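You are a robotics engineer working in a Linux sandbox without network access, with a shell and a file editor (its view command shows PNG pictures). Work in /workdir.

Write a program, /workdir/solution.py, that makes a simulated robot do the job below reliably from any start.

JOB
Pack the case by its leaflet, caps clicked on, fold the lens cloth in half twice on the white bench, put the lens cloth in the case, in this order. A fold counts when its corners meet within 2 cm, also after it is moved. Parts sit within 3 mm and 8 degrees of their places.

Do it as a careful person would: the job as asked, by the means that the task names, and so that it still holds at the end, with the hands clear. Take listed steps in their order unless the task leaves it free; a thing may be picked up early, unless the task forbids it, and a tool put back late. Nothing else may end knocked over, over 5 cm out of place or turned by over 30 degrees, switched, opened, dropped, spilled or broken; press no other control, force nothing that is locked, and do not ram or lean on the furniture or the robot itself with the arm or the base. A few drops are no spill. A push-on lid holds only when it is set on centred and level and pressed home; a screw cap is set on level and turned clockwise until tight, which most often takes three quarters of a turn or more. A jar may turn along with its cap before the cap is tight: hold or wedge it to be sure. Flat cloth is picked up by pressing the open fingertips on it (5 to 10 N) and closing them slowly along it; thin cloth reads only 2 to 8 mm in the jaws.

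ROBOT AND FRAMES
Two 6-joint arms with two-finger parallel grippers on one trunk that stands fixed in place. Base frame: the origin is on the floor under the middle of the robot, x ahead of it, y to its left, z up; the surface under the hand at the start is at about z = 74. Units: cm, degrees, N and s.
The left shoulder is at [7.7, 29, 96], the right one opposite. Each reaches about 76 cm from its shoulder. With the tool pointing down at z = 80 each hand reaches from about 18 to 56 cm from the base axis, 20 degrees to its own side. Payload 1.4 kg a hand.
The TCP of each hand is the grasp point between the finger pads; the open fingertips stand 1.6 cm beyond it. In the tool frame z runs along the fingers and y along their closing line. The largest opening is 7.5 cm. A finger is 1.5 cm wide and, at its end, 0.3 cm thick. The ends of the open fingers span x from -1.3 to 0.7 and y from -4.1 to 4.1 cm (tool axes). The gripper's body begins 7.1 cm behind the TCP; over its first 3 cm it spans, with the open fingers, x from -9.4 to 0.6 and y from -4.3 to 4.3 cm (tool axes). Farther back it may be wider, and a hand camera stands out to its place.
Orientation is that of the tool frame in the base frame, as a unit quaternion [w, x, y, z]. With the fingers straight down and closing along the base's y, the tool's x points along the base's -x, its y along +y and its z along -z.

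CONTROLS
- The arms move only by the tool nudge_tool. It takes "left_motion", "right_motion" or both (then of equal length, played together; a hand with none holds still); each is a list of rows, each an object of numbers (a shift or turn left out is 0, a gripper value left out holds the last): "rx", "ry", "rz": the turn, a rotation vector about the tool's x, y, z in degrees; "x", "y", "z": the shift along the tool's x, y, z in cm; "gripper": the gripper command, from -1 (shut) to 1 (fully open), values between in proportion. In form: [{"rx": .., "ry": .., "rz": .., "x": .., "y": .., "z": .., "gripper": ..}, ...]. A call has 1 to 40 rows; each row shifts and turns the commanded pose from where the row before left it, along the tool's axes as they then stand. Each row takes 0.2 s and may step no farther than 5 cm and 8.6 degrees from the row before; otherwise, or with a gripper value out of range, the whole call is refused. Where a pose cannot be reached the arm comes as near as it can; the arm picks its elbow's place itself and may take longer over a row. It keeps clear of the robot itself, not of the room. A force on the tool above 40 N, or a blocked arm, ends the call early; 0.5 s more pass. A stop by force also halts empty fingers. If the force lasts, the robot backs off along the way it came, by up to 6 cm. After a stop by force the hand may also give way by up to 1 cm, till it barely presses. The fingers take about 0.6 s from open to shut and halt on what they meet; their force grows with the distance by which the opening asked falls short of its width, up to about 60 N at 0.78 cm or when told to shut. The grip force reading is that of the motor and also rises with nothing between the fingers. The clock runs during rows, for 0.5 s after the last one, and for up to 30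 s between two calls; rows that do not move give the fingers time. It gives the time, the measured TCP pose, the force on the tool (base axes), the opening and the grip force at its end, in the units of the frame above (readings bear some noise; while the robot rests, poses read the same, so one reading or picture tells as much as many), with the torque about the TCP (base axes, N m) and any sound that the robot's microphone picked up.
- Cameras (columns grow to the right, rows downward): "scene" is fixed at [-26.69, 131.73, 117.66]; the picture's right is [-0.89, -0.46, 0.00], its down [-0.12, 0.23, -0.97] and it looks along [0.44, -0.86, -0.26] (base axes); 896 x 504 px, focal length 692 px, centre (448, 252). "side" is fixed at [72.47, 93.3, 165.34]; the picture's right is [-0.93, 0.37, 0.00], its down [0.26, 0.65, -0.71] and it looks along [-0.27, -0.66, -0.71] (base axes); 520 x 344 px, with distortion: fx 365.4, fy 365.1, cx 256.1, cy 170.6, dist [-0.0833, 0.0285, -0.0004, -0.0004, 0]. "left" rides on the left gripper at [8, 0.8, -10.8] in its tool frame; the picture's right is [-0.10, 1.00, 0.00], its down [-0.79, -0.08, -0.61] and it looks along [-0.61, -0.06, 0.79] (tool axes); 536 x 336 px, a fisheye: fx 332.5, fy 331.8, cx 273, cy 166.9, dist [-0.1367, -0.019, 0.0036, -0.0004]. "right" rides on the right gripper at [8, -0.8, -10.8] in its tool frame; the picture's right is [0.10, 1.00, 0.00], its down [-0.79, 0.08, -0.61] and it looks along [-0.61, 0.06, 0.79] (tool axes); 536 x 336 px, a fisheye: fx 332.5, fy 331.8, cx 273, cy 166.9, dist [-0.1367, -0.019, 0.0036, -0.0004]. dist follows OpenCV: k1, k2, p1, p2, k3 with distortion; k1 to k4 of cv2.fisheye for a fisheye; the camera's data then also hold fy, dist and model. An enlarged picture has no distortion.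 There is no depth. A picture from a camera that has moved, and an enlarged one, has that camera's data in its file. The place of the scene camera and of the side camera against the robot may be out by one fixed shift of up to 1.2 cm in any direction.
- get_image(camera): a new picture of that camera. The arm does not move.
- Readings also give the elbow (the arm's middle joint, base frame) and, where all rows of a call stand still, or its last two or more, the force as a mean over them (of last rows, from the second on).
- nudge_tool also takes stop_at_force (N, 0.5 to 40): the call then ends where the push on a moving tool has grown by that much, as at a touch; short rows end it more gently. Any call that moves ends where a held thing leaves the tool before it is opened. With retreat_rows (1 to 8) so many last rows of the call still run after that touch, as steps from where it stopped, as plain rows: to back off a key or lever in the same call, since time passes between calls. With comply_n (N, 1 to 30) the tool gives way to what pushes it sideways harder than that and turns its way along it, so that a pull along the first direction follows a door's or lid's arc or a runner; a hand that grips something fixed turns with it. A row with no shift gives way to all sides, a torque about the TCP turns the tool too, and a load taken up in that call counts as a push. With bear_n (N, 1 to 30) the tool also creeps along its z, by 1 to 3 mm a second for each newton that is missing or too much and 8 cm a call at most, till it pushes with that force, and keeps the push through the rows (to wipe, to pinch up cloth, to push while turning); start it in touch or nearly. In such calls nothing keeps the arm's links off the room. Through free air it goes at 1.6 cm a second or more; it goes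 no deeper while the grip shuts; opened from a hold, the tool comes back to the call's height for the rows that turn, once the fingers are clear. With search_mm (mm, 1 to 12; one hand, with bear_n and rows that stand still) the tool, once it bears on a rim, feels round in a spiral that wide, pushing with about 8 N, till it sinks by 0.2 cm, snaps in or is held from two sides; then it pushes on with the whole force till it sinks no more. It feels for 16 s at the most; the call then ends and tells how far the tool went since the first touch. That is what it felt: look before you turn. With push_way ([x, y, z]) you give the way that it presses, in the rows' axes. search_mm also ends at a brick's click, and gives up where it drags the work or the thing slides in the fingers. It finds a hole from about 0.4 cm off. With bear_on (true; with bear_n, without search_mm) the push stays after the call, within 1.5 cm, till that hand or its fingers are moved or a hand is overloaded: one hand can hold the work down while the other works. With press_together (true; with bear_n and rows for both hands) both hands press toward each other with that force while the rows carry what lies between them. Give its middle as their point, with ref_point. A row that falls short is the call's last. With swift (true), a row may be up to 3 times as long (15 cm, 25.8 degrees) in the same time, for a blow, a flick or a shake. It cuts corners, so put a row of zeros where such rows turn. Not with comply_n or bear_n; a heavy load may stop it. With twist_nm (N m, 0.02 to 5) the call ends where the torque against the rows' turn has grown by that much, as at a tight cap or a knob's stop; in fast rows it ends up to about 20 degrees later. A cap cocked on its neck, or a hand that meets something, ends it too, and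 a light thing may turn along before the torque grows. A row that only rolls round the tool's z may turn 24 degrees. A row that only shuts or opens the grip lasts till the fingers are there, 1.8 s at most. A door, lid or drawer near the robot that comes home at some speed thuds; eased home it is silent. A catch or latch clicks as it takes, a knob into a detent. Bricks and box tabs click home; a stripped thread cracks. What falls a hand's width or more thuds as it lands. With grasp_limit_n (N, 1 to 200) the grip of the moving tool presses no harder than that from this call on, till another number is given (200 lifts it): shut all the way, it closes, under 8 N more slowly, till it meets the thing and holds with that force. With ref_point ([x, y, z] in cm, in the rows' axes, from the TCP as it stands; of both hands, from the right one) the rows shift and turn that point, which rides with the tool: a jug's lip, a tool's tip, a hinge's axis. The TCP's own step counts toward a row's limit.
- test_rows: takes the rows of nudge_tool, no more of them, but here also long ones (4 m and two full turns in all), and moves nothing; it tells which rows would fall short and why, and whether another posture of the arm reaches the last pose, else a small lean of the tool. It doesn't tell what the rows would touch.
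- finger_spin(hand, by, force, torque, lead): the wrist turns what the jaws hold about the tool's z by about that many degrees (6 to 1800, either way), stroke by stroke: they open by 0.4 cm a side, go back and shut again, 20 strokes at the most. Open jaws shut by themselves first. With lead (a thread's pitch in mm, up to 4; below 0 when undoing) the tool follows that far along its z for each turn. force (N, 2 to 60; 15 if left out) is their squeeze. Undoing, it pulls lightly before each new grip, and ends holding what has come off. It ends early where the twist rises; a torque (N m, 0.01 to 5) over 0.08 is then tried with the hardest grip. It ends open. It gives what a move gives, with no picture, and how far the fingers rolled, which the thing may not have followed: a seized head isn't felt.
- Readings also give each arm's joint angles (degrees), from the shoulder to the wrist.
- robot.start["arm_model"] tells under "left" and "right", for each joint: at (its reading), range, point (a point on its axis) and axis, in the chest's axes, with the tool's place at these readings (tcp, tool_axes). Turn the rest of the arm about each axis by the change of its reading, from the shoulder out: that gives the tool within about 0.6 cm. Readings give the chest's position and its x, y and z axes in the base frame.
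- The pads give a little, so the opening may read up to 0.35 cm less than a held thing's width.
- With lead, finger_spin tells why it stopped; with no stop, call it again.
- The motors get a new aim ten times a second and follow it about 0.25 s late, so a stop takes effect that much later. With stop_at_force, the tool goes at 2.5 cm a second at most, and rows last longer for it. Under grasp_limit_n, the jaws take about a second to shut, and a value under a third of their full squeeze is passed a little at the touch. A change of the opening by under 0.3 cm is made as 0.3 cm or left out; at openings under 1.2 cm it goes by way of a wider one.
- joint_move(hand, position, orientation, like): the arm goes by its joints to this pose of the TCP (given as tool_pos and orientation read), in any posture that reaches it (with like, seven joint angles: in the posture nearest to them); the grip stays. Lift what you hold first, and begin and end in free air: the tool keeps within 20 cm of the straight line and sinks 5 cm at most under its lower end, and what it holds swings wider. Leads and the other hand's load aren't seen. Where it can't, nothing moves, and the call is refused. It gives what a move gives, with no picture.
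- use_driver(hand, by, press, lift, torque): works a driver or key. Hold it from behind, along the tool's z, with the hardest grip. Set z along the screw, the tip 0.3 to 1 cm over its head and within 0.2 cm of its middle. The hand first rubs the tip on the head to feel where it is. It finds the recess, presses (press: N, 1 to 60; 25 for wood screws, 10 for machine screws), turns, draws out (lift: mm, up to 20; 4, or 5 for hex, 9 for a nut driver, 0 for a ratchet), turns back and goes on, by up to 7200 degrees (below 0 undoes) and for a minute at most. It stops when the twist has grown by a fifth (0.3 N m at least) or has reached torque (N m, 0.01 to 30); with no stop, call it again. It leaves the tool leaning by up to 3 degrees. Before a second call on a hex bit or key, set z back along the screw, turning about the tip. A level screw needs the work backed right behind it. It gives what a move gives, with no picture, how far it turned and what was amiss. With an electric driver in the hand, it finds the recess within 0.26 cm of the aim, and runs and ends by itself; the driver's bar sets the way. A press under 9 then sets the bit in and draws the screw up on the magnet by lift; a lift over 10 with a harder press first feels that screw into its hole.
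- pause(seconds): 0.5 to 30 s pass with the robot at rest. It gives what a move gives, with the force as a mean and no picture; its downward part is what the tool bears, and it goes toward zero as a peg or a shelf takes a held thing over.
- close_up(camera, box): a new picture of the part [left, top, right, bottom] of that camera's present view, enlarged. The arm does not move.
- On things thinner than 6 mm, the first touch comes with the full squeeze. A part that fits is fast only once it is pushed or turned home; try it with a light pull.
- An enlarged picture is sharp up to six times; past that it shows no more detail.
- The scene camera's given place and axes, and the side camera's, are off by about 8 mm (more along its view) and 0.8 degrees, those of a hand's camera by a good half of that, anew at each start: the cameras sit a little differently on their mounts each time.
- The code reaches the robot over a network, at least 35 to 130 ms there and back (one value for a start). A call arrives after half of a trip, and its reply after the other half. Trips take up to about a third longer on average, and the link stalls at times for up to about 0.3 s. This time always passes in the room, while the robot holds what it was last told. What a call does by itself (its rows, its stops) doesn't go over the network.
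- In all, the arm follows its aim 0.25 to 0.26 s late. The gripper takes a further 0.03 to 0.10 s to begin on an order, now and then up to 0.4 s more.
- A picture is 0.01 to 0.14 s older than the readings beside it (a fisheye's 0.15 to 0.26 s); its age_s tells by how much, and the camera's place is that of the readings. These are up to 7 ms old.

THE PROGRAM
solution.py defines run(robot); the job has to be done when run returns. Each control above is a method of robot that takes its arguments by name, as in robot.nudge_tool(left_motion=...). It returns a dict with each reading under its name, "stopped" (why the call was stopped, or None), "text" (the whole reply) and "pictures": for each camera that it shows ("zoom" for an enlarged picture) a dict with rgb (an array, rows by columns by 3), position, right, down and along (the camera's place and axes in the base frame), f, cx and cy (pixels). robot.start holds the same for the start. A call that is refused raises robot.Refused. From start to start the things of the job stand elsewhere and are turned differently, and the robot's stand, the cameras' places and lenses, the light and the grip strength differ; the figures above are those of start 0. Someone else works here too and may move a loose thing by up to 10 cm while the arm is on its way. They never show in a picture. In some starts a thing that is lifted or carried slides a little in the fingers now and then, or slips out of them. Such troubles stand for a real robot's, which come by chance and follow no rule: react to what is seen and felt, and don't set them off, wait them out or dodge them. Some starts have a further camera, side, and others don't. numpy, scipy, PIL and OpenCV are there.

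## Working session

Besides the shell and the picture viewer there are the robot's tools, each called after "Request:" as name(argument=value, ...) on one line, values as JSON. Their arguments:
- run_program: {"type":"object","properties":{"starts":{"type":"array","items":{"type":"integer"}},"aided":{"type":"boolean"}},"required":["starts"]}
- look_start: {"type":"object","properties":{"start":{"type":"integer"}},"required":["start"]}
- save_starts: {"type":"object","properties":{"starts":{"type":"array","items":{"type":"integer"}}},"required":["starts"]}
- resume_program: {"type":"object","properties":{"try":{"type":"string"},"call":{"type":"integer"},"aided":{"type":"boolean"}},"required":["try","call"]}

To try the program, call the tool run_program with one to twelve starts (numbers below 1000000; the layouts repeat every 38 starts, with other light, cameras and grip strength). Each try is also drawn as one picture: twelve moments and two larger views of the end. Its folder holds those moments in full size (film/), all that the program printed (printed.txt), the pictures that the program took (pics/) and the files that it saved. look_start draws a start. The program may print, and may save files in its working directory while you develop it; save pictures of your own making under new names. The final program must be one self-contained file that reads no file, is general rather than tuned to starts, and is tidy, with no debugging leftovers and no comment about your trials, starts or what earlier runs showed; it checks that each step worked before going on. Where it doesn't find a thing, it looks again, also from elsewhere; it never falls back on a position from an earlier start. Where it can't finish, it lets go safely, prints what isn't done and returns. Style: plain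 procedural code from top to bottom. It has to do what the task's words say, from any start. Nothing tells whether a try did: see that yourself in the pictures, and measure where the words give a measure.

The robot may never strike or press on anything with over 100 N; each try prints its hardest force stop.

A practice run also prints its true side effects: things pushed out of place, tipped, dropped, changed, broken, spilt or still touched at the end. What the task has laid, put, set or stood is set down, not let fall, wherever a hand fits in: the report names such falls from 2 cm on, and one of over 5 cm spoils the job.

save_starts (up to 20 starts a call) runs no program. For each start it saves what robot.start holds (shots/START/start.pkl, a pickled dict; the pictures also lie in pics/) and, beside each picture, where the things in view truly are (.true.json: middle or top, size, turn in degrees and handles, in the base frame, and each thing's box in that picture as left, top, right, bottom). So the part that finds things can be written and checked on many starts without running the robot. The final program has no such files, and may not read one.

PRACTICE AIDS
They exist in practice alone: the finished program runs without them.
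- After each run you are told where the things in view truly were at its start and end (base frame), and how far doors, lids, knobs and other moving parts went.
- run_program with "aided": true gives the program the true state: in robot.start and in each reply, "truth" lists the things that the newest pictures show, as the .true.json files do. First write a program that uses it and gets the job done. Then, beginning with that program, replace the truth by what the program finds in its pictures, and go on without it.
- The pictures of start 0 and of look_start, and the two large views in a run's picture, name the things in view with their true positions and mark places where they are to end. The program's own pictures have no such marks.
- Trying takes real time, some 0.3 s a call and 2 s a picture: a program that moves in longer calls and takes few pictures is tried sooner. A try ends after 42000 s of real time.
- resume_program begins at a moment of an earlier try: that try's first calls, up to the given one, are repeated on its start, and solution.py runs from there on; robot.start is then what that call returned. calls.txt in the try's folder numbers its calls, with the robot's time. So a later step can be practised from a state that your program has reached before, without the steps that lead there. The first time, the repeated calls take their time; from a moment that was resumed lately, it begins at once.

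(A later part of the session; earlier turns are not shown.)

```bash
cd /workdir/dev; cat p5.py p6.py
```

```text
# ---------------------------------------------------------------- planning the packing

ORDER = ('loupe', 'tin', 'blower', 'brush', 'cleaner', 'swab tube', 'tin cap', 'swab cap', 'cleaner cap')
# For each cap: the part it closes, the height of its seat on that part and the height of the neck's top.
CAP = {'tin cap': ('tin', 2.37, 3.2), 'swab cap': ('swab tube', 5.92, 6.86), 'cleaner cap': ('cleaner', 6.04, 7.04)}
# For each part: the radius where it is held, heights of the fingertips over its foot, and the squeeze (N).
HOLD = {'loupe': (1.8, (2.0,), 45), 'tin': (2.3, (1.5,), 45), 'blower': (2.25, (2.3, 3.0), 25),
        'brush': (1.1, (2.2, 3.0), 45), 'cleaner': (1.68, (2.6, 3.9), 40), 'swab tube': (1.28, (2.8, 4.1), 40),
        'tin cap': (2.4, (.2,), 35), 'swab cap': (1.39, (.25,), 35), 'cleaner cap': (1.44, (.5, 1.1), 35)}
PITCHES = (-42, -34, -10, 0, 10, 20, 28, 35, 41, 46, 50, 54, 58)
TURNS = np.array([twist([0, 0, 0, 0, 0, yaw]) for yaw in range(-180, 180, 10)])
EYE = np.array([8, 0, -10.8])       # the hand's camera in the tool frame


def goal_of(name):
    """Where a part belongs."""
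    if name in CAP:
        return goal_of(CAP[name][0]) @ shift(z=CAP[name][1])
    return W['scene']['case'] @ shift(*POCKET[name][:2], CASE_FLOOR)


def hold_of(name, tip, pitch):
    """The tool's pose in the frame of a part that it holds with its fingertips at this height."""
    s, c = np.sin(np.radians(pitch)), np.cos(np.radians(pitch))
    return tool([-(.9 if name in CAP or name == 'tin' else .5) * s, 0, tip + 1.6 * c + .75 * abs(s)], 0, pitch)


def hold_costs(hand, name, hold, frames, spare):
    """For each pose of the part, the least cost at which the hand holds it so, and the index of the turn for that."""
    poses = np.array(frames)[:, None] @ TURNS @ hold
    room = np.minimum(joint_room(hand, poses), joint_room(hand, shift(z=4) @ poses) + 2)
    cost = np.where((room > 0) & (poses[..., 2, 2] < -.45),
                    1.2 * np.exp(-room / 6) + .001 * abs(joints_for(hand, poses)[..., 5]), np.inf)
    fine = np.isfinite(cost)
    if fine.any():
        body = np.vstack([hand_points(2 * HOLD[name][0] + spare), [(11.5, y, -21) for y in (-3.5, 0, 3.5)]])
        sight = placed_points(poses[fine], np.outer(np.linspace(.25, 1, 7), EYE - [0, 0, 4]))
        cost[fine] += (crowding(placed_points(poses[fine], body), [name])
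                       + .6 * (floor_under(sight, 0, [name]) > sight[..., 2]).any(1))
    return cost.min(1), cost.argmin(1)


def free_stands(name):
    """Poses in which the part could stand on the bench for a while."""
    places = apply(W['scene']['case'], grid_points(np.arange(-26, 7, 4), np.arange(-30, 27, 4), 0))
    return [shift(*p) for p in places[(floor_under(places, 5.5, [name]) == BENCH) & (places[:, 0] > W['front'] + 4)]
            if not len(W['cloth']) or cv2.pointPolygonTest(np.float32(W['cloth']), tuple(p[:2]), True) < -4]


def plan_move(name):
    """The hand, its hold, and the part's pose at both ends of the move: to its place, or to a stand on the way there."""
    holds = [(hand, hold_of(name, tip, pitch), .05 * (hand != W['active']) + (pitch - 12) ** 2 / 5000 + tip / 20
              + .3 * sum(miss[:2] == (name, hand) and abs(miss[2] - pitch) < 9 for miss in W['missed']))
             for hand in SIDE for tip in HOLD[name][1] for pitch in PITCHES]
    start, goal, extra = W['scene'][name], goal_of(name), np.array([h[2] for h in holds])

    def costs(frames, spare):
        return map(np.array, zip(*(hold_costs(hand, name, hold, frames, spare) for hand, hold, _ in holds)))

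    (leave, leave_turn), (arrive, arrive_turn) = costs([start], 1.6), costs([goal], .7)
    i = (leave[:, 0] + arrive[:, 0] + extra).argmin()
    cost, end = leave[i, 0] + arrive[i, 0], goal @ TURNS[arrive_turn[i, 0]]
    stands = free_stands(name) if cost > leave.min() + arrive.min() + .6 else []
    if stands:
        pause, pause_turn = costs(stands, 1.6)
        first, second = pause + leave + extra[:, None], pause + arrive + extra[:, None]
        k = (first.min(0) + second.min(0)).argmin()
        j, last = first[:, k].argmin(), second[:, k].argmin()
        by_stand = max(leave[j, 0], pause[j, k]) + max(arrive[last, 0], pause[last, k]) + .3
        if by_stand < cost:
            i, cost, end = j, by_stand, stands[k] @ TURNS[pause_turn[j, k]]
    if cost > 12:
        raise Trouble('no hand can bring the %s to its place' % name)
    return *holds[i][:2], start @ TURNS[leave_turn[i, 0]], end


def plan_stand(hand, name):
    """The best pose in which to stand the held part on the bench, as upright as the hand can have it."""
    pitch = heading(inv(W['grip']))[1]
    lean = twist([0, 0, 0, 0, pitch - np.clip(pitch, PITCHES[0], PITCHES[-2]), 0])
    lean[2, 3] = -apply(lean, part_points(name))[:, 2].min()
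    stands = np.reshape(free_stands(name), (-1, 4, 4))
    cost, turn = hold_costs(hand, name, lean @ inv(W['grip']), stands, 1.6)
    cost += norm(stands[:, :3, 3] - tool_now(hand)[:3, 3]) / 50
    return cheapest(zip(cost, stands @ TURNS[turn] @ lean), 'set the %s down' % name)[0]


# ---------------------------------------------------------------- packing

IN_FINGERS = np.array([.6, .25, .6, 2, 6, .001])
SWINGS = (0, 20, -20, 40, -40)
IN_CASE = np.array([.3, .3, .3, 6, 6, .001])
ASIDE = .15 * np.array([(0, 0), (0, 0), (-1, 0), (1, 0), (0, 1), (0, -1), (0, 0)])      # aims of the tries to set a part in


def look_at(hand, name, around=3):
    """A picture and a close look at a part."""
    view, half = look(hand), height_of(name) / 2
    return [view, close_look(view, apply(W['scene'][name], [0, 0, half - .5]), half + around)]


def follow_case(view):
    """If the view shows the case elsewhere, moves it there with its contents; tells whether it did."""
    seen, case = see_case(view), W['scene']['case']
    off = np.zeros(6) if seen is None else between(case, seen[0]) * [1, 1, 0, 0, 0, 1]
    moved = norm(off[:2]) > 1.5 or abs(off[5]) > 3
    for name in ['case'] + [name for name in SHAPE if seated(name)] if moved else []:
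        W['scene'][name] = case @ twist(off) @ inv(case) @ W['scene'][name]
    return moved


def watch(hand, name, held=()):
    """Views of a part from the hand and, if the case shows how they go together, one from the parked hand."""
    views = look_at(hand, name)
    aligned = align(views, held)
    if (not aligned or norm((views[0]['tool'] - tool_now(hand))[:3, 3]) > 1.2) and follow_case(look(OTHER[hand])):
        raise Trouble('the case has been moved')
    if aligned:
        far = look_at(OTHER[hand], name, 8)
        for view in far:
            view['other hand'] = views[0]['tool'], opening(hand)
        if align(far):
            return views + far[1:]
    return views


def find_again(name):
    """Seeks a part that is not where it was thought to be: first near there, then all over the bench."""
    places, views = ground_places(), []
    regions = [places[norm(places - W['lost'][name]) < 15]] if name in W['lost'] else []
    for region, looks in zip(regions + [places], (3, 6) if regions else (7,)):
        targets = region[::1 + len(region) // 150] + [0, 0, 2]
        need = np.ones(len(targets))
        for k in range(looks):
            hand, T, worth = best_view(SIDE, targets, need)
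            use(hand)
            travel(hand, T, FULL_OPEN)
            views.append(look(hand))
            align(views[-1:])
            need = need * (1 - .8 * worth)
            found = search_part(views[-3:], name, region) if k else None
            if found is not None:
                W['scene'][name] = found
                return
    raise Trouble('the %s is not to be found' % name)


def lose(name):
    if name in W['scene']:
        W['lost'][name] = np.r_[W['scene'].pop(name)[:2, 3], BENCH]


def holds(hand, name):
    return W['squeeze'][hand] < 200 and -1.5 < opening(hand) - 2 * HOLD[name][0] < .8 and opening(hand) > .5


def pick(hand, name, hold):
    """Takes a part with the hold and lifts it a little; tells whether it was there and came along."""
    width, planned = 2 * HOLD[name][0] + 2, W['scene'][name]
    above = planned @ hold @ shift(z=-np.clip((height_of(name) + 2.8 - hold[2, 3]) / -hold[2, 2], 5, 9))
    cloud = apply(above, hand_points(width))
    travel(hand, shift(z=np.clip((floor_under(cloud, 1.2) + 1.2 - cloud[:, 2]).max(), 0, 8)) @ above, width)
    for rise, spread in ((1.0, .8), (0, .3)):
        spread = [spread, spread, .2, .001, .001, .001] if planned[2, 2] > .9999 else [spread] * 3 + [4, 4, .001]
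        seen = see_part(look_at(hand, name), name, [W['scene'][name]], spread)
        if seen is None or norm(seen[:3, 3] - planned[:3, 3]) > 2:
            if rise:
                return False
            seen = W['scene'][name]
        W['scene'][name], T = seen, shift(z=rise) @ seen @ hold
        if rise:
            travel(hand, T)
        else:
            glide(hand, T, .5)
        settle(hand, T, within=(.3, .3, .3, 3, 3, 5) if rise else (.12, .12, .12, 1.2, 1.2, 5))
    note(('down', hand, name))
    W['grip'] = inv(tool_now(hand)) @ seen
    W['grip'][1, 3] = 0
    W['first grip'] = W['grip']
    W['squeeze'][hand] = HOLD[name][2]
    set_fingers(hand, [0, 0])
    if holds(hand, name):
        glide(hand, shift(z=2) @ tool_now(hand), .5)
    note(('up', hand, name))
    return holds(hand, name)


def see_held(hand, name, goal, swings=(0,)):
    """Finds how the part lies in the fingers. Gives its goal, moved by the arm's present error."""
    if not holds(hand, name):
        raise Trouble('the %s slipped from the fingers' % name)
    W['scene'][name] = tool_now(hand) @ W['grip']
    views = watch(hand, name, [name])
    pads = views[0]['tool'] @ shift(z=1)
    guesses = [pads @ twist([0, 0, 0, 0, swing, 0]) @ inv(pads) @ W['scene'][name] @ shift(z=-slip)
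               for swing in swings for slip in (0, 1)]
    seen = see_part(views, name, guesses, IN_FINGERS / (1 if len(views) > 2 else 2))
    if seen is None:
        raise Trouble('the %s is not seen in the fingers' % name)
    W['scene'][name], W['grip'] = seen, inv(views[0]['tool']) @ seen
    if name in CAP and goal[2, 3] > BENCH + 2:
        base = see_part(views, CAP[name][0], [goal_of(CAP[name][0])], [.2, .2, .1, 4, 4, .001])
        goal = goal if base is None else pose(goal[:3, :3], apply(base, [0, 0, CAP[name][1]]))
    note(('held', name, seen, goal, len(views)))
    return tool_now(hand) @ inv(views[0]['tool']) @ goal


def carry(hand, name, goal):
    """Brings the held part to a pose in free air."""
    travel(hand, goal @ inv(W['grip']), load=(name, apply(W['grip'], part_points(name))))


def hover(hand, goal, rise, within):
    """Brings the held part over the goal: first up or across, then down."""
    miss = miss_of(hand, shift(z=rise) @ goal, W['grip'])
    if norm(miss[:2]) > .3 and abs(miss[2]) > .3:
        corner = shift(*-miss[:2], rise) if miss[2] > 0 else shift(z=rise - miss[2])
        settle(hand, corner @ goal, W['grip'], (.25, .25, .3, 4, 4, 8), 4)
    if miss[2] < -.8:
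        glide(hand, shift(z=rise + .2) @ goal @ inv(W['grip']), .5)
    settle(hand, shift(z=rise) @ goal, W['grip'], (within, within, .2, 1.5, 1.5, 6))


def strain(hand, grip, forces):
    """By how many degrees each joint gives when the frame grip pushes with each force (base axes)."""
    now = tool_now(hand)
    lever = np.degrees(jacobian(hand, joints_for(hand, now), shift(*(now @ grip)[:3, 3]))[:3]) / 100
    return forces @ lever / STIFFNESS


def leads(hand, grip, forces):
    """By how much each joint's command has to lead for the frame grip to push with each force."""
    lead = strain(hand, grip, forces)
    return W['sag'][hand] + lead + SLACK * np.tanh(lead)


def press(hand, grip, force):
    """Pushes the frame grip straight down with the force."""
    start, end = joints_for(hand, W['command'][hand]), read_joints(hand) + leads(hand, grip, np.array([0, 0, -force]))
    return send({hand: [start + (end - start) * k for k in (.34, .67, 1, 1)]})


def rub(hand, T, force, sideways):
    """Presses the held part down at the pose and pushes it round in all directions, so that it finds its way in."""
    k = np.arange(14)
    round_about = sideways * np.interp(k, [0, 2, 11, 13], [0, 1, 1, 0])[:, None] * direction(45 * k + 180) * [1, 1.4]
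    forces = np.c_[(round_about + [.08 * force, 0]) @ T[:2, :2].T, -force * np.interp(k, [0, 2, 11, 13], [.3, 1, 1, .7])]
    return send({hand: motor_angles(hand, T @ inv(W['grip'])) + leads(hand, W['grip'], forces)})


def lower(hand, goal, entry, lean):
    """Lowers the held part step by step, but no farther than it follows. Gives its height over the goal."""
    for k, rise in enumerate(np.arange(entry - .3, -.75, -.45)):
        glide(hand, shift(z=rise) @ goal @ twist(lean * ([k < 1] * 3 + [k < 2] * 3)) @ inv(W['grip']), .25)
        left = -miss_of(hand, goal, W['grip'])[2]
        if left > rise + .5 or left < .15:
            break
    return left


def aim(hand, name, place, goal, spot, rise):
    """Brings the held part by sight over a spot near its goal. Gives the goal as last seen."""
    for _ in range(3):
        hover(hand, goal @ spot, rise, .15)
        goal = see_held(hand, name, place)
        slid = between(inv(W['first grip']), inv(W['grip']))
        if norm(slid[:3]) > 1.8 or norm(slid[3:]) > 12:
            raise Trouble('the %s has slid in the fingers' % name)
        miss = miss_of(hand, goal @ spot, W['grip'])
        if norm(miss[:2]) < .25 and norm(miss[3:5]) < 3:
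            break
    hover(hand, goal @ spot, rise, .1)
    return goal


def insert(hand, name, place):
    """Sets the held part into its pocket or onto its neck, edge first, and sees that it has gone in straight."""
    entry = CAP[name][2] - CAP[name][1] if name in CAP else FOAM_TOP - CASE_FLOOR
    over = height_of(CAP[name][0]) - CAP[name][1] if name in CAP else entry
    deep, lean = max(entry - .5, .55), np.array([-.25, 0, 0, 0, -4 if name in CAP else 4, 0])
    carry(hand, name, shift(z=over + 2) @ place)
    goal = see_held(hand, name, place, SWINGS)
    if norm(between(W['first grip'], W['grip'])[3:]) > 12:
        raise Trouble('the %s has swung in the fingers' % name)
    hover(hand, goal, over + .8, .2)
    for aside in ASIDE:
        goal = aim(hand, name, place, goal, shift(*aside) @ twist(lean), entry + .6)
        spot = goal @ shift(*aside)
        left = lower(hand, spot, entry, lean)
        note(('tap', hand, name, goal))
        for sideways in (1, 1.8, 2.6):
            if left > deep and norm(miss_of(hand, spot, W['grip'])[:2]) < .45 and 'snap' not in W['heard']:
                rub(hand, shift(z=entry - .1) @ spot @ twist(lean * [0, 0, 0, 1, 1, 1]), 4, sideways)
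                left = -miss_of(hand, goal, W['grip'])[2]
                note(('rub', hand, name, goal))
        if 'snap' in W['heard']:
            return
        if left < deep + .15:
            glide(hand, shift(z=-.3) @ goal @ inv(W['grip']), .25)
            goal = see_held(hand, name, place)
            miss = miss_of(hand, goal, W['grip'])
            note(('in', name, miss))
            if -miss[2] < deep and norm(miss[:2]) < .35 and norm(miss[3:5]) < 8:
                return
        press(hand, np.eye(4), 0)
        glide(hand, shift(z=entry + .8 + miss_of(hand, goal, W['grip'])[2]) @ tool_now(hand), .3)
    raise Trouble('the %s does not go in' % name)


def click_on(hand, name):
    """Presses a held cap harder and harder till it snaps on."""
    for force in range(4, 33, 4):
        if 'snap' in W['heard'] or not press(hand, W['grip'], force):
            break
    note(('clicked', name, force, W['heard']))
    if 'snap' in W['heard']:
        W['clicked'].add(name)


def set_down(hand, name, place):
    """Stands the held part on the bench."""
    carry(hand, name, shift(z=2) @ place)
    try:
        place = see_held(hand, name, place, SWINGS)
    except Trouble:
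        if not holds(hand, name):
            raise
    hover(hand, place, .7, .5)
    glide(hand, shift(z=-.6) @ place @ inv(W['grip']), .3)
    W['scene'][name] = shift(*(tool_now(hand) @ W['grip'])[:2, 3], BENCH)


def put_aside(hand, name):
    """Stands the held part on some free spot; tells whether it stayed in the fingers till there."""
    for _ in range(3):
        try:
            set_down(hand, name, plan_stand(hand, name))
            return True
        except Trouble:
            note(('trouble',))
            W['scene'][name] = tool_now(hand) @ W['grip']
            if not holds(hand, name):
                return False
            glide(hand, shift(z=3) @ tool_now(hand), 1)
    foot = apply(tool_now(hand) @ W['grip'], part_points(name))
    glide(hand, shift(z=(floor_under(foot, 0, [name]) - foot[:, 2]).max()) @ tool_now(hand), .5)
    return False


def let_go(hand, name):
    """Eases the arm, opens the fingers as far as there is room and lifts them off the part."""
    press(hand, np.eye(4), 0)
    T, widths = tool_now(hand), 2 * HOLD[name][0] + np.array([.9, 1.4, 2])
    costs = np.array([crowding(apply(T, hand_points(width)), [name]) for width in widths])
    set_fingers(hand, [widths[costs <= costs[0] + .1].max()] * 2)
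    W['squeeze'][hand] = 200
    glide(hand, T @ shift(z=-np.clip((W['scene'][name][2, 3] + height_of(name) + 2.5 - T[2, 3]) / -T[2, 2], 5, 8)), 1)


def seated(name):
    if name not in W['scene'] or name in CAP and name not in W['clicked']:
        return False
    off = between(goal_of(name), W['scene'][name])
    return norm(off[:2]) < .4 and abs(off[2]) < .25 and norm(off[3:5]) < 6.5


def review(hand, name):
    """Looks whether the part just put in, and those before it, sit in their places."""
    W['scene'][name] = goal_of(name)
    views = watch(hand, name)
    for other in ORDER:
        if other == name or seated(other) or other in W['clicked'] and other not in W['scene']:
            goal = goal_of(other)
            _, share, count, _ = fit(views, other, goal, IN_CASE / 6, (.15, .1))
            note(('review', other, share, count))
            W['scene'][other] = goal
            if other == name or share < .6 and count > 60:
                guesses = [goal @ twist([0, 0, rise, *tilt * direction(way), 0])
                           for rise, tilt in ((.7, 20), (1, 45)) for way in range(0, 360, 60)]
                seen = see_part(views, other, [goal, goal @ shift(z=1.3)] + guesses, IN_CASE)
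                note(('seat', other, seen))
                if seen is None:
                    lose(other)
                else:
                    W['scene'][other] = seen


def move_part(name):
    """Takes a part to its place or nearer to it. If that goes amiss, it is stood on the bench or sought anew."""
    for cap in W['clicked']:
        if CAP[cap][0] == name:
            W['scene'].pop(cap, None)
    hand, hold, W['scene'][name], end = plan_move(name)
    use(hand)
    W['heard'], there = '', False
    try:
        there = pick(hand, name, hold)
        if not there:
            raise Trouble('the %s was not taken' % name)
        if end[2, 3] > BENCH:
            insert(hand, name, end)
            if name in CAP:
                click_on(hand, name)
        else:
            set_down(hand, name, end)
    except Trouble:
        note(('trouble',))
        W['missed'].append((name, hand, heading(hold)[1]))
        if holds(hand, name):
            there = put_aside(hand, name)
        elif W['squeeze'][hand] < 200:
            there, W['scene'][name] = False, tool_now(hand) @ W['grip']
    let_go(hand, name)
    if norm((W['scene'][name] - goal_of(name))[:2, 3]) < 1.5:
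        review(hand, name)
    elif not there:
        lose(name)


def pack_case():
    """Puts the parts in and the caps on, in the leaflet's order, till all are seen in their places."""
    tries = dict.fromkeys(ORDER, 0)
    while not all(map(seated, ORDER)):
        name = next(name for name in ORDER if not seated(name))
        tries[name] += 1
        if tries[name] > 14:
            raise Trouble('the %s does not get into its place' % name)
        try:
            if name in W['scene']:
                move_part(name)
            else:
                find_again(name)
        except Trouble:
            note(('trouble',))
            tries[name] += 2
            lose(name)
            back_off()
```

```bash
cd /workdir/dev; cat /tmp/pf0.txt; cat p2.py
```

```text
48 -29.5 [np.float64(1.8)] [40.5  9.5] 20 [1. 2. 1. 1. 1.] [ 3.  3. 53.  3.  3.] [55. 55. 55. 55. 55.] 11s
48 -14.5 [np.float64(4.1)] [42.  24.5] 10 [3. 3. 2. 3. 2.] [ 4.  4.  3.  4. 50.] [505.  55. 505. 505. 124.] 8s
53 -29.5 [np.float64(1.6)] [44.   9.5] 10 [1. 2. 1. 1. 1.] [53.  3. 53. 53. 53.] [55. 55. 55. 55. 55.] 10s
53 -14.5 [np.float64(3.5)] [42.5 24.5] 10 [2. 3. 2. 3. 2.] [53. 53. 53. 53. 54.] [505.  55. 504. 505. 118.] 7s
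58 -29.5 [np.float64(1.4)] [46. 11.] 0 [1. 1. 1. 1. 1.] [53. 53. 53. 53. 53.] [55. 55. 55. 55. 55.] 10s
58 -14.5 [np.float64(2.4)] [47.5 15.5] -10 [1. 2. 1. 2. 1.] [53. 53. 53. 53. 53.] [55. 55. 55. 56. 55.] 7s
63 -29.5 [np.float64(2.5)] [51.  12.5] 0 [2. 2. 1. 2. 2.] [53. 53. 53. 53. 53.] [55. 55. 55. 55. 55.] 8s
63 -14.5 [np.float64(2.9)] [51. 17.] 0 [2. 3. 2. 2. 2.] [53. 53. 53. 53. 53.] [55. 55. 55. 55. 55.] 6s
# ---------------------------------------------------------------- pictures

def make_view(hand, picture):
    """A hand camera's picture in bench-white units, with its optics and the arms' state."""
    rgb, fisheye = picture['rgb'].astype(np.float32), picture.get('model') == 'fisheye'
    top = rgb.max(2)
    pale = (rgb.min(2) > .6 * top) & (top > 40)
    if fisheye and pale.any():
        W['whites'][hand].append(np.median(rgb[pale & (top >= np.percentile(top[pale], 60))], 0))
    white = np.median(W['whites'][hand] or [np.full(3, 160)], 0)
    axes = Rotation.from_matrix(np.array([picture['right'], picture['down'], picture['along']]).T).as_matrix()
    view = {'hand': hand, 'image': rgb / np.float32(white), 'white': white, 'q': read_joints(hand),
            'steer': steering(hand, read_joints(hand)), 'opening': opening(hand),
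            'other hand': (tool_now(OTHER[hand]), opening(OTHER[hand])),
            'given': inv(read_pose(hand)) @ pose(axes, picture['position']),
            'f': np.array([picture['f'], picture.get('fy', picture['f'])]),
            'centre': np.array([picture['cx'], picture['cy']]), 'dist': picture['dist'] if fisheye else None}
    place_view(view)
    return view


def place_view(view):
    """Sets the view's tool and camera pose by the present calibration."""
    view['tool'] = forward(view['hand'], view['q'] + joint_error(view['hand'], view['steer']))
    view['camera'] = view['tool'] @ W['mount'][view['hand']] @ view['given']


def lens(view, angle):
    if view['dist'] is None:
        return np.tan(np.minimum(angle, 1.45))
    k, t = view['dist'], np.minimum(angle, 1.2)
    t2 = t * t
    return t * (1 + t2 * (k[0] + t2 * (k[1] + t2 * (k[2] + t2 * k[3]))))


def project(view, points):
    v = apply(inv(view['camera']), points)
    r = np.hypot(v[..., 0], v[..., 1]) + 1e-9
    return view['centre'] + view['f'] * v[..., :2] * (lens(view, np.arctan2(r, v[..., 2])) / r)[..., None]


def rays(view, pixels):
    n = (pixels - view['centre']) / view['f']
    table = np.linspace(0, 1.2, 600)
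    angle = np.interp(norm(n), lens(view, table), table)[..., None]
    return np.concatenate([unit(n) * np.sin(angle), np.cos(angle)], -1) @ view['camera'][:3, :3].T


def in_picture(view, pixels):
    h, w = view['image'].shape[:2]
    ok = (pixels[..., 0] > 3) & (pixels[..., 0] < w - 4) & (pixels[..., 1] > 3) & (pixels[..., 1] < h - 4)
    return ok if view['dist'] is None else ok & (norm((pixels - view['centre']) / view['f']) < .83)


def sample(image, pixels):
    """The image's values at an array of pixels of any shape."""
    flat = pixels.reshape(-1, 2).astype(np.float32)
    grid = np.pad(flat, ((0, 1024 - len(flat) % 1024), (0, 0))).reshape(-1, 1024, 2)
    values = cv2.remap(image, grid[..., 0], grid[..., 1], cv2.INTER_LINEAR, borderMode=cv2.BORDER_REPLICATE)
    return values.reshape((-1,) + image.shape[2:])[:len(flat)].reshape(pixels.shape[:-1] + image.shape[2:])


def likeness(seen, colour, spread=.09):
    """How well seen colours match a colour, from 0 to 1, allowing for shade."""
    colour = np.asarray(colour, np.float32)
    shade = np.clip((seen * colour).sum(-1) / (colour * colour).sum(-1), .5, 1.25)[..., None]
    return np.exp(-.5 * ((seen / shade - colour) ** 2).sum(-1) / spread ** 2 / 2)


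# ---------------------------------------------------------------- what the cameras should see

def hit_convex(origin, directions, planes):
    """Distance along each ray to a convex body given by its planes (normal, offset)."""
    slope = directions @ planes[:, :3].T
    t = -(planes[:, :3] @ origin + planes[:, 3]) / np.where(abs(slope) < 1e-9, 1e-9, slope)
    enter, leave = np.where(slope < 0, t, 0).max(-1), np.where(slope >= 0, t, np.inf).min(-1)
    return np.where(enter < leave, enter, np.inf)


def box_planes(low, high):
    return np.c_[np.vstack([np.eye(3), -np.eye(3)]), np.r_[-np.array(high), low]]


def hit_case(origin, directions):
    """Distance to the case and the colour there, for rays in the case's frame."""
    t = hit_convex(origin, directions, box_planes([*-CASE_HALF, 0], [*CASE_HALF, CASE_RIM]))
    rim, divider, top, floor = (origin[:2] + directions[:, :2] * (z - origin[2]) / (directions[:, 2:] - 1e-9)
                                for z in (CASE_RIM, DIVIDER, FOAM_TOP, CASE_FLOOR))
    foam = ((abs(rim) < FOAM_MIDDLE + FOAM_HALF).all(1) & (divider[:, 1] > FOAM_MIDDLE[1] - FOAM_HALF[1])
            & (abs(top - FOAM_MIDDLE) < FOAM_HALF).all(1))
    colour = np.where(foam[:, None], COLOUR['foam'], COLOUR['blue'])
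    level = np.where(foam, FOAM_TOP, np.nan)
    for x, y, r in POCKET.values():
        inside = foam & (norm(top - [x, y]) < r)
        colour[inside & (norm(floor - [x, y]) < r)] = COLOUR['blue']
        level[inside] = CASE_FLOOR
    return np.where(np.isnan(level), t, (level - origin[2]) / (directions[:, 2] - 1e-9)), colour


def bands(name):
    """Each band of a round part as the line a * radius + b * height = c, with (a, b) pointing out."""
    step = unit(np.diff(SHAPE[name], axis=0))
    a, b = step[:, 0], -step[:, 1]
    return a, b, a * SHAPE[name][:-1, 1] + b * SHAPE[name][:-1, 0]


def band_colours(name):
    return np.array([COLOUR[p[2]] for p in PROFILE[name][1:]]) * (.6 + .4 * np.maximum(bands(name)[1], 0))[:, None]


def hit_part(name, origin, directions):
    """Distance to a round part and the colour there, for rays in the part's frame."""
    (a, b, c), shape = bands(name), SHAPE[name]
    A, B, C = (directions[:, :2] ** 2).sum(1)[:, None], directions[:, :2] @ origin[:2, None], origin[:2] @ origin[:2]
    u, v = c - b * origin[2], -b * directions[:, 2:]
    square = a * a * (B * B - A * C) - 2 * B * u * v + A * u * u + C * v * v
    t = (u * v - a * a * B - a * np.sqrt(abs(square))) / (a * a * A - v * v + 1e-15)
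    at = np.stack([origin[2] + t * directions[:, 2:], np.sqrt(abs(A * t * t + 2 * B * t + C))], -1) - shape[:-1]
    step = np.diff(shape, axis=0)
    along = (at * step).sum(-1) / (step * step).sum(-1)
    on = (square >= 0) & (t > 0) & (along >= 0) & (along <= 1) & (abs(at[..., 1] * a + at[..., 0] * b) < 1e-3)
    t = np.where(on, t, np.inf)
    return t.min(1), band_colours(name)[t.argmin(1)]


@functools.lru_cache()
def hand_hulls(width):
    """The planes of the two fingers, the palm and the wrist, all taken a little larger than they are."""
    fingers = [ConvexHull([[x, s * (width / 2 + y), z] for z, xs, ys in ((1.8, (.9, -1), (-.1, .5)), (-7.3, (1, -9.6), (-.1, 2.9)))
                           for x in xs for y in ys]).equations for s in (1, -1)]
    return fingers + [box_planes([-9.5, -7, -12], [1, 7, -6]), box_planes([-9, -4.5, -26], [10, 4.5, -10])]


def hidden_by_hands(view, directions, distance=np.inf, both=True):
    """Which rays meet the camera's own hand, or the other one, before the distance."""
    bodies = [(view['tool'], hand_hulls(view['opening'])[:3]), (view['other hand'][0], hand_hulls(view['other hand'][1]))]
    return np.min([hit_convex(apply(inv(T), view['camera'][:3, 3]), directions @ T[:3, :3], planes)
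                   for T, hulls in bodies[:1 + both] for planes in hulls], 0) < distance


def expect(view, pixels, scene):
    """For each pixel the index of the thing seen (-1 bench, -2 unknown) and its colour."""
    directions, origin = rays(view, pixels), view['camera'][:3, 3]
    nearest, index, colour = np.full(len(pixels), np.inf), np.full(len(pixels), -1), np.ones((len(pixels), 3))
    for i, (name, T) in enumerate(scene.items()):
        o, d = apply(inv(T), origin), directions @ T[:3, :3]
        near = np.flatnonzero(norm(np.cross(d, o - [0, 0, 3])) < (20 if name == 'case' else 6.5))
        if len(near):
            t, c = hit_case(o, d[near]) if name == 'case' else hit_part(name, o, d[near])
            closer = t < nearest[near]
            nearest[near[closer]], index[near[closer]], colour[near[closer]] = t[closer], i, c[closer]
    index[hidden_by_hands(view, directions, nearest) | ~in_picture(view, pixels)] = -2
    return index, colour


def line_points(a, b, spacing):
    """Points along a line, each with its direction."""
    a, b = np.array(a, float), np.array(b, float)
    n = max(1, round(norm(b - a) / spacing))
    return np.c_[a + np.outer((np.arange(n) + .5) / n, b - a), np.tile(unit(b - a), (n, 1))]


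def ring_points(x, y, z, r, spacing):
    t = np.linspace(0, 2 * np.pi, max(8, round(2 * np.pi * r / spacing)), endpoint=False)
    return np.c_[x + r * np.cos(t), y + r * np.sin(t), z + 0 * t, -np.sin(t), np.cos(t), 0 * t]


def model_edges(name, eye):
    """Points and directions of all edges that a thing may show to an eye, in the thing's frame."""
    edges = []
    if name == 'case':
        square = np.array([[1, -1], [1, 1], [-1, 1], [-1, -1]])
        outer, inner = CASE_HALF * square, FOAM_MIDDLE + FOAM_HALF * square
        for corners, heights in ((outer, [CASE_RIM] * 4), (outer, [0] * 4), (inner, [FOAM_TOP] * 4),
                                 (inner, [DIVIDER] + [CASE_RIM] * 3)):
            edges += [line_points([*corners[i - 1], z], [*corners[i], z], .5) for i, z in enumerate(heights)]
        edges += [ring_points(x, y, z, r, .3) for x, y, r in POCKET.values() for z in (FOAM_TOP, CASE_FLOOR)]
        return np.vstack(edges)
    shape = SHAPE[name]
    edges += [ring_points(0, 0, z, r, .15) for z, r in shape if r > 0]
    for low, high, a, b, c in zip(shape[:-1], shape[1:], *bands(name)):
        if a * norm(eye[:2]) > abs(c - b * eye[2]):
            for s in (1, -1):
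                t = np.arctan2(eye[1], eye[0]) + s * np.arccos((c - b * eye[2]) / (a * norm(eye[:2])))
                edges.append(line_points(*([r * np.cos(t), r * np.sin(t), z] for z, r in (low, high)), .15))
    return np.vstack(edges)


# ---------------------------------------------------------------- fitting things to pictures

def measure_edges(view, name, scene, reach, frame):
    """Seeks the thing's visible edges within reach (cm) of where they should be.

    Gives each edge point's miss (cm), how that changes as the thing moves with the frame, and whether an edge was seen.
    """
    T, eye = scene[name], view['camera'][:3, 3]
    edges = model_edges(name, apply(inv(T), eye))
    pixels = project(view, apply(T, edges[:, :3]))
    across = unit(project(view, apply(T, edges[:, :3] + .01 * edges[:, 3:])) - pixels)[:, ::-1] * [1, -1]
    scale = view['f'][0] / norm(apply(T, edges[:, :3]) - eye)
    probes = pixels + np.array([-2.5, -.15, .15, 2.5])[:, None, None] * across
    index, colour = expect(view, probes.reshape(-1, 2), scene)
    index, colour = index.reshape(4, -1), colour.reshape(4, -1, 3)
    keep = ((index > -2).all(0) & (index[1:3] == list(scene).index(name)).any(0) & (norm(colour[1] - colour[2]) > .1)
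            & (norm(colour[0] - colour[1]) < .15) & (norm(colour[2] - colour[3]) < .15))
    if not keep.any():
        return np.zeros(0), np.zeros((0, 6)), np.zeros(0, bool)
    points, pixels, across, scale = apply(inv(frame) @ T, edges[keep, :3]), pixels[keep], across[keep], scale[keep]
    before, after = colour[1, keep, None], colour[2, keep, None]
    span = np.clip(reach * np.median(scale), 2.5, 60)
    s = np.arange(-span - 2.5, span + 2.6, .5)
    line, along = pixels[:, None] + s[:, None] * across[:, None], across[:, None, ::-1] * [1, -1]
    strip = cv2.GaussianBlur(sum(sample(view['image'], line + k * along) for k in (-1.2, 0, 1.2)) / 3, (5, 1), 1)
    contrast, slope = after - before, strip[:, 7:-3] - strip[:, 3:-7]
    # Where the two sides differ only by shade or gloss, either may be the brighter one.
    sure = (norm(unit(after) - unit(before)) > .1) | (abs(np.log(norm(after) / norm(before))) > 1)
    rise = np.where(sure, (slope * unit(contrast - .75 * contrast.mean(-1, keepdims=True))).sum(-1), norm(slope))
    merit, s = rise, s[5:-5]
    if span > 5:
        wrong = ((strip[:, :-10] - before) ** 2).sum(-1) + ((strip[:, 10:] - after) ** 2).sum(-1)
        cap = np.where(sure, .4 * norm(contrast), .1)
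        merit = (np.minimum(rise, cap) + .05 * rise) * np.exp(-wrong * sure / .4 - .5 * (s / span) ** 2)
    rows, best = np.arange(len(points)), np.clip(merit.argmax(1), 1, len(s) - 2)
    left, peak, right = rise[rows, best - 1], rise[rows, best], rise[rows, best + 1]
    miss = s[best] + .5 * np.clip(.5 * (left - right) / np.minimum(left - 2 * peak + right, -1e-6), -1, 1)
    change = np.stack([((project(view, apply(frame @ twist(d), points)) - pixels) * across).sum(1) / .01
                       for d in .01 * np.eye(6)], 1)
    scale = np.maximum(scale, 10)
    return miss / scale, change / scale[:, None], peak > .025 + .05 * (norm(contrast) * sure)[:, 0]


def fit(views, name, guess, spread, reaches, riders=()):
    """Moves a thing from the guess, within the spread of its six coordinates, till its edges match the views.

    The riders move along with it.
    Gives the pose, the share of the edge points in sight that match, their number, and the weight matrix of the pose.
    """
    seats = {name: np.eye(4), **{rider: inv(W['scene'][name]) @ W['scene'][rider] for rider in riders}}
    T, prior = guess, np.diag(np.array(spread, float) ** -2)
    for reach in reaches:
        scene = {**W['scene'], **{thing: T @ seat for thing, seat in seats.items()}}
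        miss, change, seen = map(np.concatenate, zip(*(measure_edges(view, thing, scene, reach, T)
                                                       for view in views for thing in seats)))
        noise, drift, step = .02 + .12 * reach, between(guess, T), np.zeros(6)
        for power in (1, 1, 1, 2, 2, 2):
            weight = seen / (1 + ((miss - change @ step) / (2 * noise)) ** 2) ** power / noise ** 2 / 8
            information = change.T @ (change * weight[:, None])
            step = np.linalg.solve(information + prior, change.T @ (weight * miss) - prior @ drift)
        T = T @ twist(step)
    matched = (seen & (abs(miss - change @ step) < .1)).sum()
    return T, matched / max(len(miss), 1), len(miss), information
```

```bash
cd /workdir/dev; cat p4.py; cat bay.py
```

```text
# ---------------------------------------------------------------- finding things

FINGERTIPS = np.array([[.6, 3.98, 1.5], [.6, -3.98, 1.5]])
ON_BENCH = np.array([1.5, 1.5, .001, .001, .001, .001])     # how far the six coordinates of a standing part may be off
ANY_CASE = np.array([5, 5, 2, 5, 5, 8])
SAME_CASE = np.array([.3, .3, .2, .4, .4, .4])


def look(hand):
    return make_view(hand, W['robot'].get_image(camera=hand)['pictures'][hand])


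def close_look(view, middle, radius):
    """An enlarged picture of a ball around the middle, taken from where the view was taken."""
    h, w = view['image'].shape[:2]
    half = min(view['f'][0] * radius / norm(middle - view['camera'][:3, 3]), h / 2 - 1)
    u, v = np.clip(project(view, middle), half, [w - half, h - half])
    box = [int(u - half), int(v - half), int(u + half), int(v + half)]
    return make_view(view['hand'], W['robot'].close_up(camera=view['hand'], box=box)['pictures']['zoom'])


def usable(view, pixels):
    """Which pixels show the room rather than the hand."""
    if 'free' not in view:
        h, w = view['image'].shape[:2]
        grid = np.mgrid[1:h + 2:3, 1:w + 2:3][::-1].transpose(1, 2, 0).astype(float)
        view['free'] = ~hidden_by_hands(view, rays(view, grid), both=False)
    cell = np.clip(pixels // 3, 0, np.array(view['free'].shape[::-1]) - 1).astype(int)
    return in_picture(view, pixels) & view['free'][cell[..., 1], cell[..., 0]]


def grid_points(xs, ys, z=BENCH):
    x, y = np.meshgrid(xs, ys, indexing='ij')
    return np.stack([x.ravel(), y.ravel(), np.full(x.size, z)], 1)


def search_case(view):
    """The place and turn at which the bay, the foam and the bench around them match best."""
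    bay = grid_points(np.linspace(-8, 8, 4), np.linspace(-14, 1, 4), CASE_FLOOR)
    foam = grid_points([-8.7, -3.1, 3.1, 8.5], [4.3, 9.6, 15], FOAM_TOP)
    around = np.array([[x, y, 0] for x in (-12, 0, 12) for y in (-19, -7, 7, 19) if x or abs(y) > 9])
    colours = np.array([COLOUR['blue']] * len(bay) + [COLOUR['foam']] * len(foam) + [(1, 1, 1)] * len(around))
    places, best = grid_points(np.arange(32, 82, 1.2), np.arange(-55, 35, 1.2)), []
    for yaw in range(-30, 31, 10):
        pixels = project(view, places[:, None] + np.vstack([bay, foam, around]) @ rot([0, 0, yaw]).T)
        score = ((likeness(sample(view['image'], pixels), colours) - .4) * usable(view, pixels)).sum(1)
        best.append((score.max() - abs(yaw) / 20, pose(rot([0, 0, yaw]), places[score.argmax()])))
    return max(best, key=lambda entry: entry[0])[1]


def see_case(view):
    """The case as this view shows it, with the weight matrix of that pose; None if it is not seen well."""
    for attempt in range(2):
        if attempt or 'case' in W['scene']:
            guess = search_case(view) if attempt else W['scene']['case']
            T, share, count, information = fit([view], 'case', guess, ANY_CASE, (3, 3, 2, 1, .5, .3, .15, .15))
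            if share > .55 and share * count > 90:
                return T, information
    return None


def align(views, held=()):
    """Takes out what is left of the arm's error in views from one pose, by the case and what is in it; tells whether that worked.

    What the hand holds moves along with it.
    """
    def correct(change):
        for view in views:
            view['tool'], view['camera'] = change @ view['tool'], change @ view['camera']
        for name in held:
            W['scene'][name] = change @ W['scene'][name]

    case, best = W['scene']['case'], (.4, views[0]['tool'])
    packed = [name for name in SHAPE if seated(name) and name not in held]
    for wide in ((1, .6), (3, 2, 1.2, .6)):
        first = views[0]['tool']
        for reaches in (wide, (.4, .2, .15)):
            T, share, count, _ = fit(views, 'case', case, SAME_CASE, reaches, packed)
            correct(case @ inv(T))
        if share > best[0] and count > 60:
            best = share, views[0]['tool']
        correct(first @ inv(views[0]['tool']))
        if best[0] > .5:
            break
    correct(best[1] @ inv(first))
    return best[0] > .4


def see_fingertips(views):
    """Pixels of the two open fingertips: the ends of what stays dark in all of a hand's views."""
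    bright = cv2.GaussianBlur(np.max([np.minimum(v['image'].max(2), .8) for v in views], 0), (0, 0), .6)
    dark = cv2.resize(bright, None, fx=4, fy=4, interpolation=cv2.INTER_CUBIC) < .55
    labels = cv2.connectedComponents(dark.astype(np.uint8))[1]
    tips = []
    for tip in FINGERTIPS:
        u, v = (4 * project(views[0], apply(views[0]['tool'], tip + [0, tip[1] / 5, -3.5]))).astype(int)
        left = max(u - 200, 0)
        near = labels[v - 40:v + 40, left:u + 200]
        rows, columns = np.nonzero(labels[:, left:u + 200] == np.bincount(near[near > 0], minlength=1).argmax())
        tips.append([(left + columns[rows < rows.min() + 6].mean() + .5) / 4 - .5, rows.min() / 4 - .5])
    return np.array(tips)


def calibrate(sightings, tips):
    """Finds the joints' errors, the cameras' mounts and the case's place that best explain the sightings."""
    prior = np.r_[np.tile([.5, .8, 1, 4, 2.5, 2.5, 2, 1.2, .8, .6, .4, .6, .4, .4, .4], 2), 50, 50, 30]
    roots = [np.linalg.cholesky(np.linalg.inv(np.linalg.inv(information + 1e-6 * np.eye(6))
                                              + np.diag([.08] * 3 + [.2] * 3) ** 2)).T for _, _, information in sightings]
    first, home = W['scene']['case'], joints_for('left', tool([32, 13, 96]))

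    def misfits(x):
        groups = []
        for hand, part in zip(SIDE, x[:30].reshape(2, 15)):
            W['offset'][hand], W['drift'][hand], W['mount'][hand] = part[:6], part[6:9], twist(part[9:])
            near_home = forward(hand, home + part[:6])[:3, 3] + part[6:9] - forward(hand, home)[:3, 3]
            groups.append(np.r_[near_home / .6, 0, 0, 0])
        W['scene']['case'] = first @ twist(np.r_[x[30:32], 0, 0, 0, x[32]])
        for (view, seen, _), root in zip(sightings, roots):
            place_view(view)
            groups.append(root @ between(seen, inv(view['camera']) @ W['scene']['case']))
        for view, pixels in tips:
            place_view(view)
            groups.append(np.r_[(project(view, apply(view['tool'], FINGERTIPS)) - pixels).ravel() / 1.5, 0, 0])
        return np.array(groups)

    x = np.zeros(33)
    for turn in range(7 if tips else 3):
        r = misfits(x)
        J = np.stack([(misfits(x + d) - r) / .01 for d in .01 * np.eye(33)], -1).reshape(-1, 33)
        weight = np.repeat(1 / (1 + (turn > 1) * (r * r).sum(1) / 25), 6)
        x = x - np.linalg.solve(J.T @ (J * weight[:, None]) + np.diag(prior ** -2), J.T @ (weight * r.ravel()) + x / prior ** 2)
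    return norm(misfits(x))


def part_score(view, name, places, axis):
    """How much the view looks like the part with its foot at each place, and how much of it is in sight there."""
    shape, (a, b, _), colours = SHAPE[name], bands(name), band_colours(name)
    eye = view['camera'][:3, 3] - places - axis * height_of(name) / 2
    up, aside = unit(eye) @ axis[:, None], unit(np.cross(axis, eye))
    out, toward = np.sqrt(abs(1 - up * up)), np.cross(aside, axis)

    def spots(z, r, angle):
        return (places[:, None] + (r * np.cos(angle))[..., None] * toward[:, None]
                + (r * np.sin(angle))[..., None] * aside[:, None] + z[..., None] * axis)

    z, r = (shape[1:] + shape[:-1]).T / 2
    area = norm(np.diff(shape, axis=0)) * r
    band = np.repeat(np.flatnonzero((area > .06 * area.sum()) & (a > -.5)), 3)
    angle = np.resize([-1, 0, 1], len(band)) * np.where(a[band] > .5, .8, 2.1)
    pixels = project(view, spots(z[band], r[band], angle))
    weight = area[band] * np.maximum(a[band] * np.cos(angle) * out + b[band] * up, 0) * np.where(a[band] > .5, 1, 1.8)
    free = weight * usable(view, pixels)
    inside = (likeness(sample(view['image'], pixels), colours[band]) * free).sum(1) / (free.sum(1) + 1e-6)

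    angle = np.arange(12) * np.pi / 6 + np.pi / 12
    rise, wide = -np.cos(angle) * out, np.hypot(np.cos(angle) * up, np.sin(angle))
    outer = (rise[..., None] * shape[:, 0] + wide[..., None] * shape[:, 1]).argmax(-1)
    rim = spots(shape[outer, 0], shape[outer, 1], np.arctan2(np.sin(angle), np.cos(angle) * up))
    normal = spots(rise, wide, np.arctan2(np.sin(angle), np.cos(angle) * up)) - places[:, None]
    pixels = project(view, rim + np.array([-.3, .3])[:, None, None, None] * normal)
    step = np.minimum(norm(np.diff(sample(view['image'], pixels), axis=0)[0]) / .25, 1)
    seen = usable(view, pixels).all(0)
    outline = (step * seen).sum(1) / (seen.sum(1) + 1e-6)
    return inside * outline, free.sum(1) / weight.sum(1) * seen.mean(1) * np.minimum(1, 35 / norm(eye)) ** 2


def combined_score(views, name, places, axis=np.array([0, 0, 1])):
    total, sight = np.zeros(len(places)), np.zeros(len(places))
    for view in views:
        near = usable(view, project(view, places + 1.5 * axis)) & (norm(places - view['camera'][:3, 3]) < 55)
        if near.any():
            score, share = part_score(view, name, places[near], axis)
            total[near] += score * share
            sight[near] += share
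    return total / (sight + .1)


def ground_places(step=.4):
    """Points of the bench and of the case on which a loose part could rest."""
    places = grid_points(np.arange(-32, 16, step), np.arange(-41, 55, step), 0)
    inside = (abs(places[:, :2]) < CASE_HALF).all(1)
    places[inside, 2] = np.where(places[inside, 1] < FOAM_MIDDLE[1] - FOAM_HALF[1], CASE_FLOOR, FOAM_TOP)
    places = apply(W['scene']['case'], places)
    return places[places[:, 0] > 15]


def vacant(places, radius):
    """Which of the places have no known part within the radius."""
    return np.all([norm(places[:, :2] - T[:2, 3]) > SHAPE[name][0, 1] + radius - .3
                   for name, T in W['scene'].items() if name in SHAPE] + [np.ones(len(places))], 0)


def find_parts(views):
    """Puts the parts into the scene that the views show standing on the bench, the plainest first."""
    places = ground_places()
    places = places[floor_under(places, 1) == BENCH]
    scores = {name: combined_score(views, name, places) for name in SHAPE}
    while scores:
        scores = {name: score * vacant(places, SHAPE[name][0, 1]) for name, score in scores.items()}
        name = max(scores, key=lambda n: scores[n].max())
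        score = scores.pop(name)
        if score.max() > .3:
            W['scene'][name] = fit(views, name, shift(*places[score.argmax()]), ON_BENCH, (.5, .3, .15))[0]


def see_part(views, name, guesses, spread, least=.5):
    """The part's pose near the first guess, unless a later one fits clearly better; None if none fits."""
    found = None
    for k, guess in enumerate(guesses[:1] + guesses):
        T, share, count, _ = fit(views, name, guess, np.array(spread) / (1 if k else 4), (.8, .5, .3, .15, .1))
        if share > least and count > 30:
            found, least = T, share + .08
        if least > .75:
            break
    return found


def search_part(views, name, places):
    """The pose of a part that the views show standing or lying at one of the places, or None."""
    radius, height = SHAPE[name][:, 1].max(), height_of(name)
    places, options = places[vacant(places, SHAPE[name][0, 1])], []
    for yaw, tilt in [(0, 0)] + [(yaw, 90) for yaw in range(0, 360, 15)]:
        R = rot([0, 0, yaw]) @ rot([0, tilt, 0])
        feet = places[::3] + [0, 0, radius] - height / 2 * R[:, 2] if tilt else places
        score = combined_score(views, name, feet, R[:, 2])
        spread = [.3, .6, .6, 10, 5, .001] if tilt else ON_BENCH + [0, 0, .2, 0, 0, 0]
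        options.append((score.max() - .3 * (tilt > 0), pose(R, feet[score.argmax()]), spread))
    best, found = .95, None
    for score, guess, spread in sorted(options, key=lambda option: -option[0])[:4]:
        T, share, count, _ = fit(views, name, guess, spread, (.8, .5, .3, .15, .1))
        note(('search', name, score, share, count, T))
        if score > .15 and share > .35 and count > 60 and score + share > best:
            best, found = score + share, T
    return found


def best_view(hands, targets, need):
    """The hand and pose that show most of what is still needed at the target points, and what they show of each."""
    best, middle = (0, None, None, None), np.average(targets, axis=0, weights=need + 1e-6)
    spots = [np.r_[middle[:2] + (x, y), z] for x in (-20, -10, 0, 10) for y in range(-30, 31, 10) for z in (92, 100)]
    poses = np.array([tool(p, yaw, pitch) for p in spots for yaw in range(-90, 91, 30) for pitch in (-35, -20, -5, 10)])
    for hand in hands:
        view = W['open view'][hand]
        fine = poses[(joint_room(hand, poses) > 4) & (poses[:, 1, 3] * SIDE[hand] > -22)]
        cloud = placed_points(fine, hand_points(FULL_OPEN)[::3])
        fine = fine[(cloud[..., 2] > floor_under(cloud, 3) + 3).all(1)]
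        if len(fine):
            local = np.einsum('nji,nkj->nki', fine[:, :3, :3], targets - fine[:, None, :3, 3])
            sight = (fine @ inv(view['tool']) @ view['camera'])[:, None, :3, 3] - targets
            worth = (usable(view, project(view, apply(view['tool'], local))) * np.minimum(1, 33 / norm(sight)) ** 2
                     * np.minimum(1, unit(sight)[..., 2] / .75) ** 2)
            i = (worth @ need).argmax()
            best = max(best, (worth[i] @ need, hand, fine[i], worth[i]), key=lambda entry: entry[0])
    if best[1] is None:
        raise Trouble('no hand can look at the place')
    return best[1:]


def use(hand):
    """Gets the other hand out of the way."""
    if W['active'] not in (None, hand):
        park(W['active'])
    W['active'] = hand


def survey():
    """Looks over the bench, calibrates both arms on the case and finds the parts."""
    sightings, views = [], []

    def sight(hand, T):
        travel(hand, T, FULL_OPEN)
        view = W['open view'][hand] = look(hand)
        views.append(view)
        seen = see_case(view)
        if seen:
            W['scene'].setdefault('case', pose(rot([0, 0, np.degrees(seen[0][1, 0])]), [*seen[0][:2, 3], BENCH]))
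            sightings.append((view, inv(view['camera']) @ seen[0], seen[1]))
            calibrate(sightings, [])
        return seen

    for hand in SIDE:
        anchor(hand, tool([28, 20 * SIDE[hand], 101]))
    park('left')
    for hand in ('right', 'left'):
        use(hand)
        s = SIDE[hand]
        for y, yaw in ((-22, 0), (-5, 30), (-38, -10)):
            if 'case' not in W['scene']:
                sight(hand, tool([31, y, 97], yaw, 3))
        if 'case' not in W['scene']:
            raise Trouble('the case is not in sight')
        case = W['scene']['case']
        for x, y, yaw, pitch in (((-18, -8, 15, 12), (-11, 9, 45, 20), (-10, 9, -20, 20), (-15, 6, 20, 33)) if s < 0 else
                                 ((-20, 22, -30, 12), (-12, 15, -70, 20), (-12, 15, -5, 20), (-15, 15, -30, 33))):
            for T in (case @ tool([x - back, y, 14.5], yaw, pitch) for back in (0, 4, 8)):
                if joint_room(hand, T) > 3 and route(hand, tool_now(hand), T, FULL_OPEN):
                    sight(hand, T)
                    break
        targets = apply(case, grid_points(np.arange(-31, 9, 3), np.arange(-40, 41, 4), 2))
        targets = targets[(abs(apply(inv(case), targets)[:, :2]) > CASE_HALF).any(1)]
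        need = np.where(s * (targets[:, 1] - case[1, 3]) > -10, 1.0, .2)
        for _ in range(3):
            _, T, worth = best_view([hand], targets, need)
            sight(hand, T)
            need = need * (1 - .8 * worth)
    calibrate(sightings, [(W['open view'][h], see_fingertips([v for v in views if v['hand'] == h])) for h in SIDE])
    for view in views:
        place_view(view)
        align([view])
    find_parts(views)
    return views


from tv import *
import glob
for d in sorted(glob.glob('runs/%s_*'%sys.argv[1])):
    VS,C=load(d[5:]);T={}
    for c in C:
        if c: T.update(c.get('true',{}));T.update({'c':c['corners']} if 'corners' in c else {})
    o=T['case'][0][:2]+BAY_MIDDLE;print(d[5:],T['cloth'][0][:2]-o,(T['c']-[*o,74]).round(1).tolist())
```

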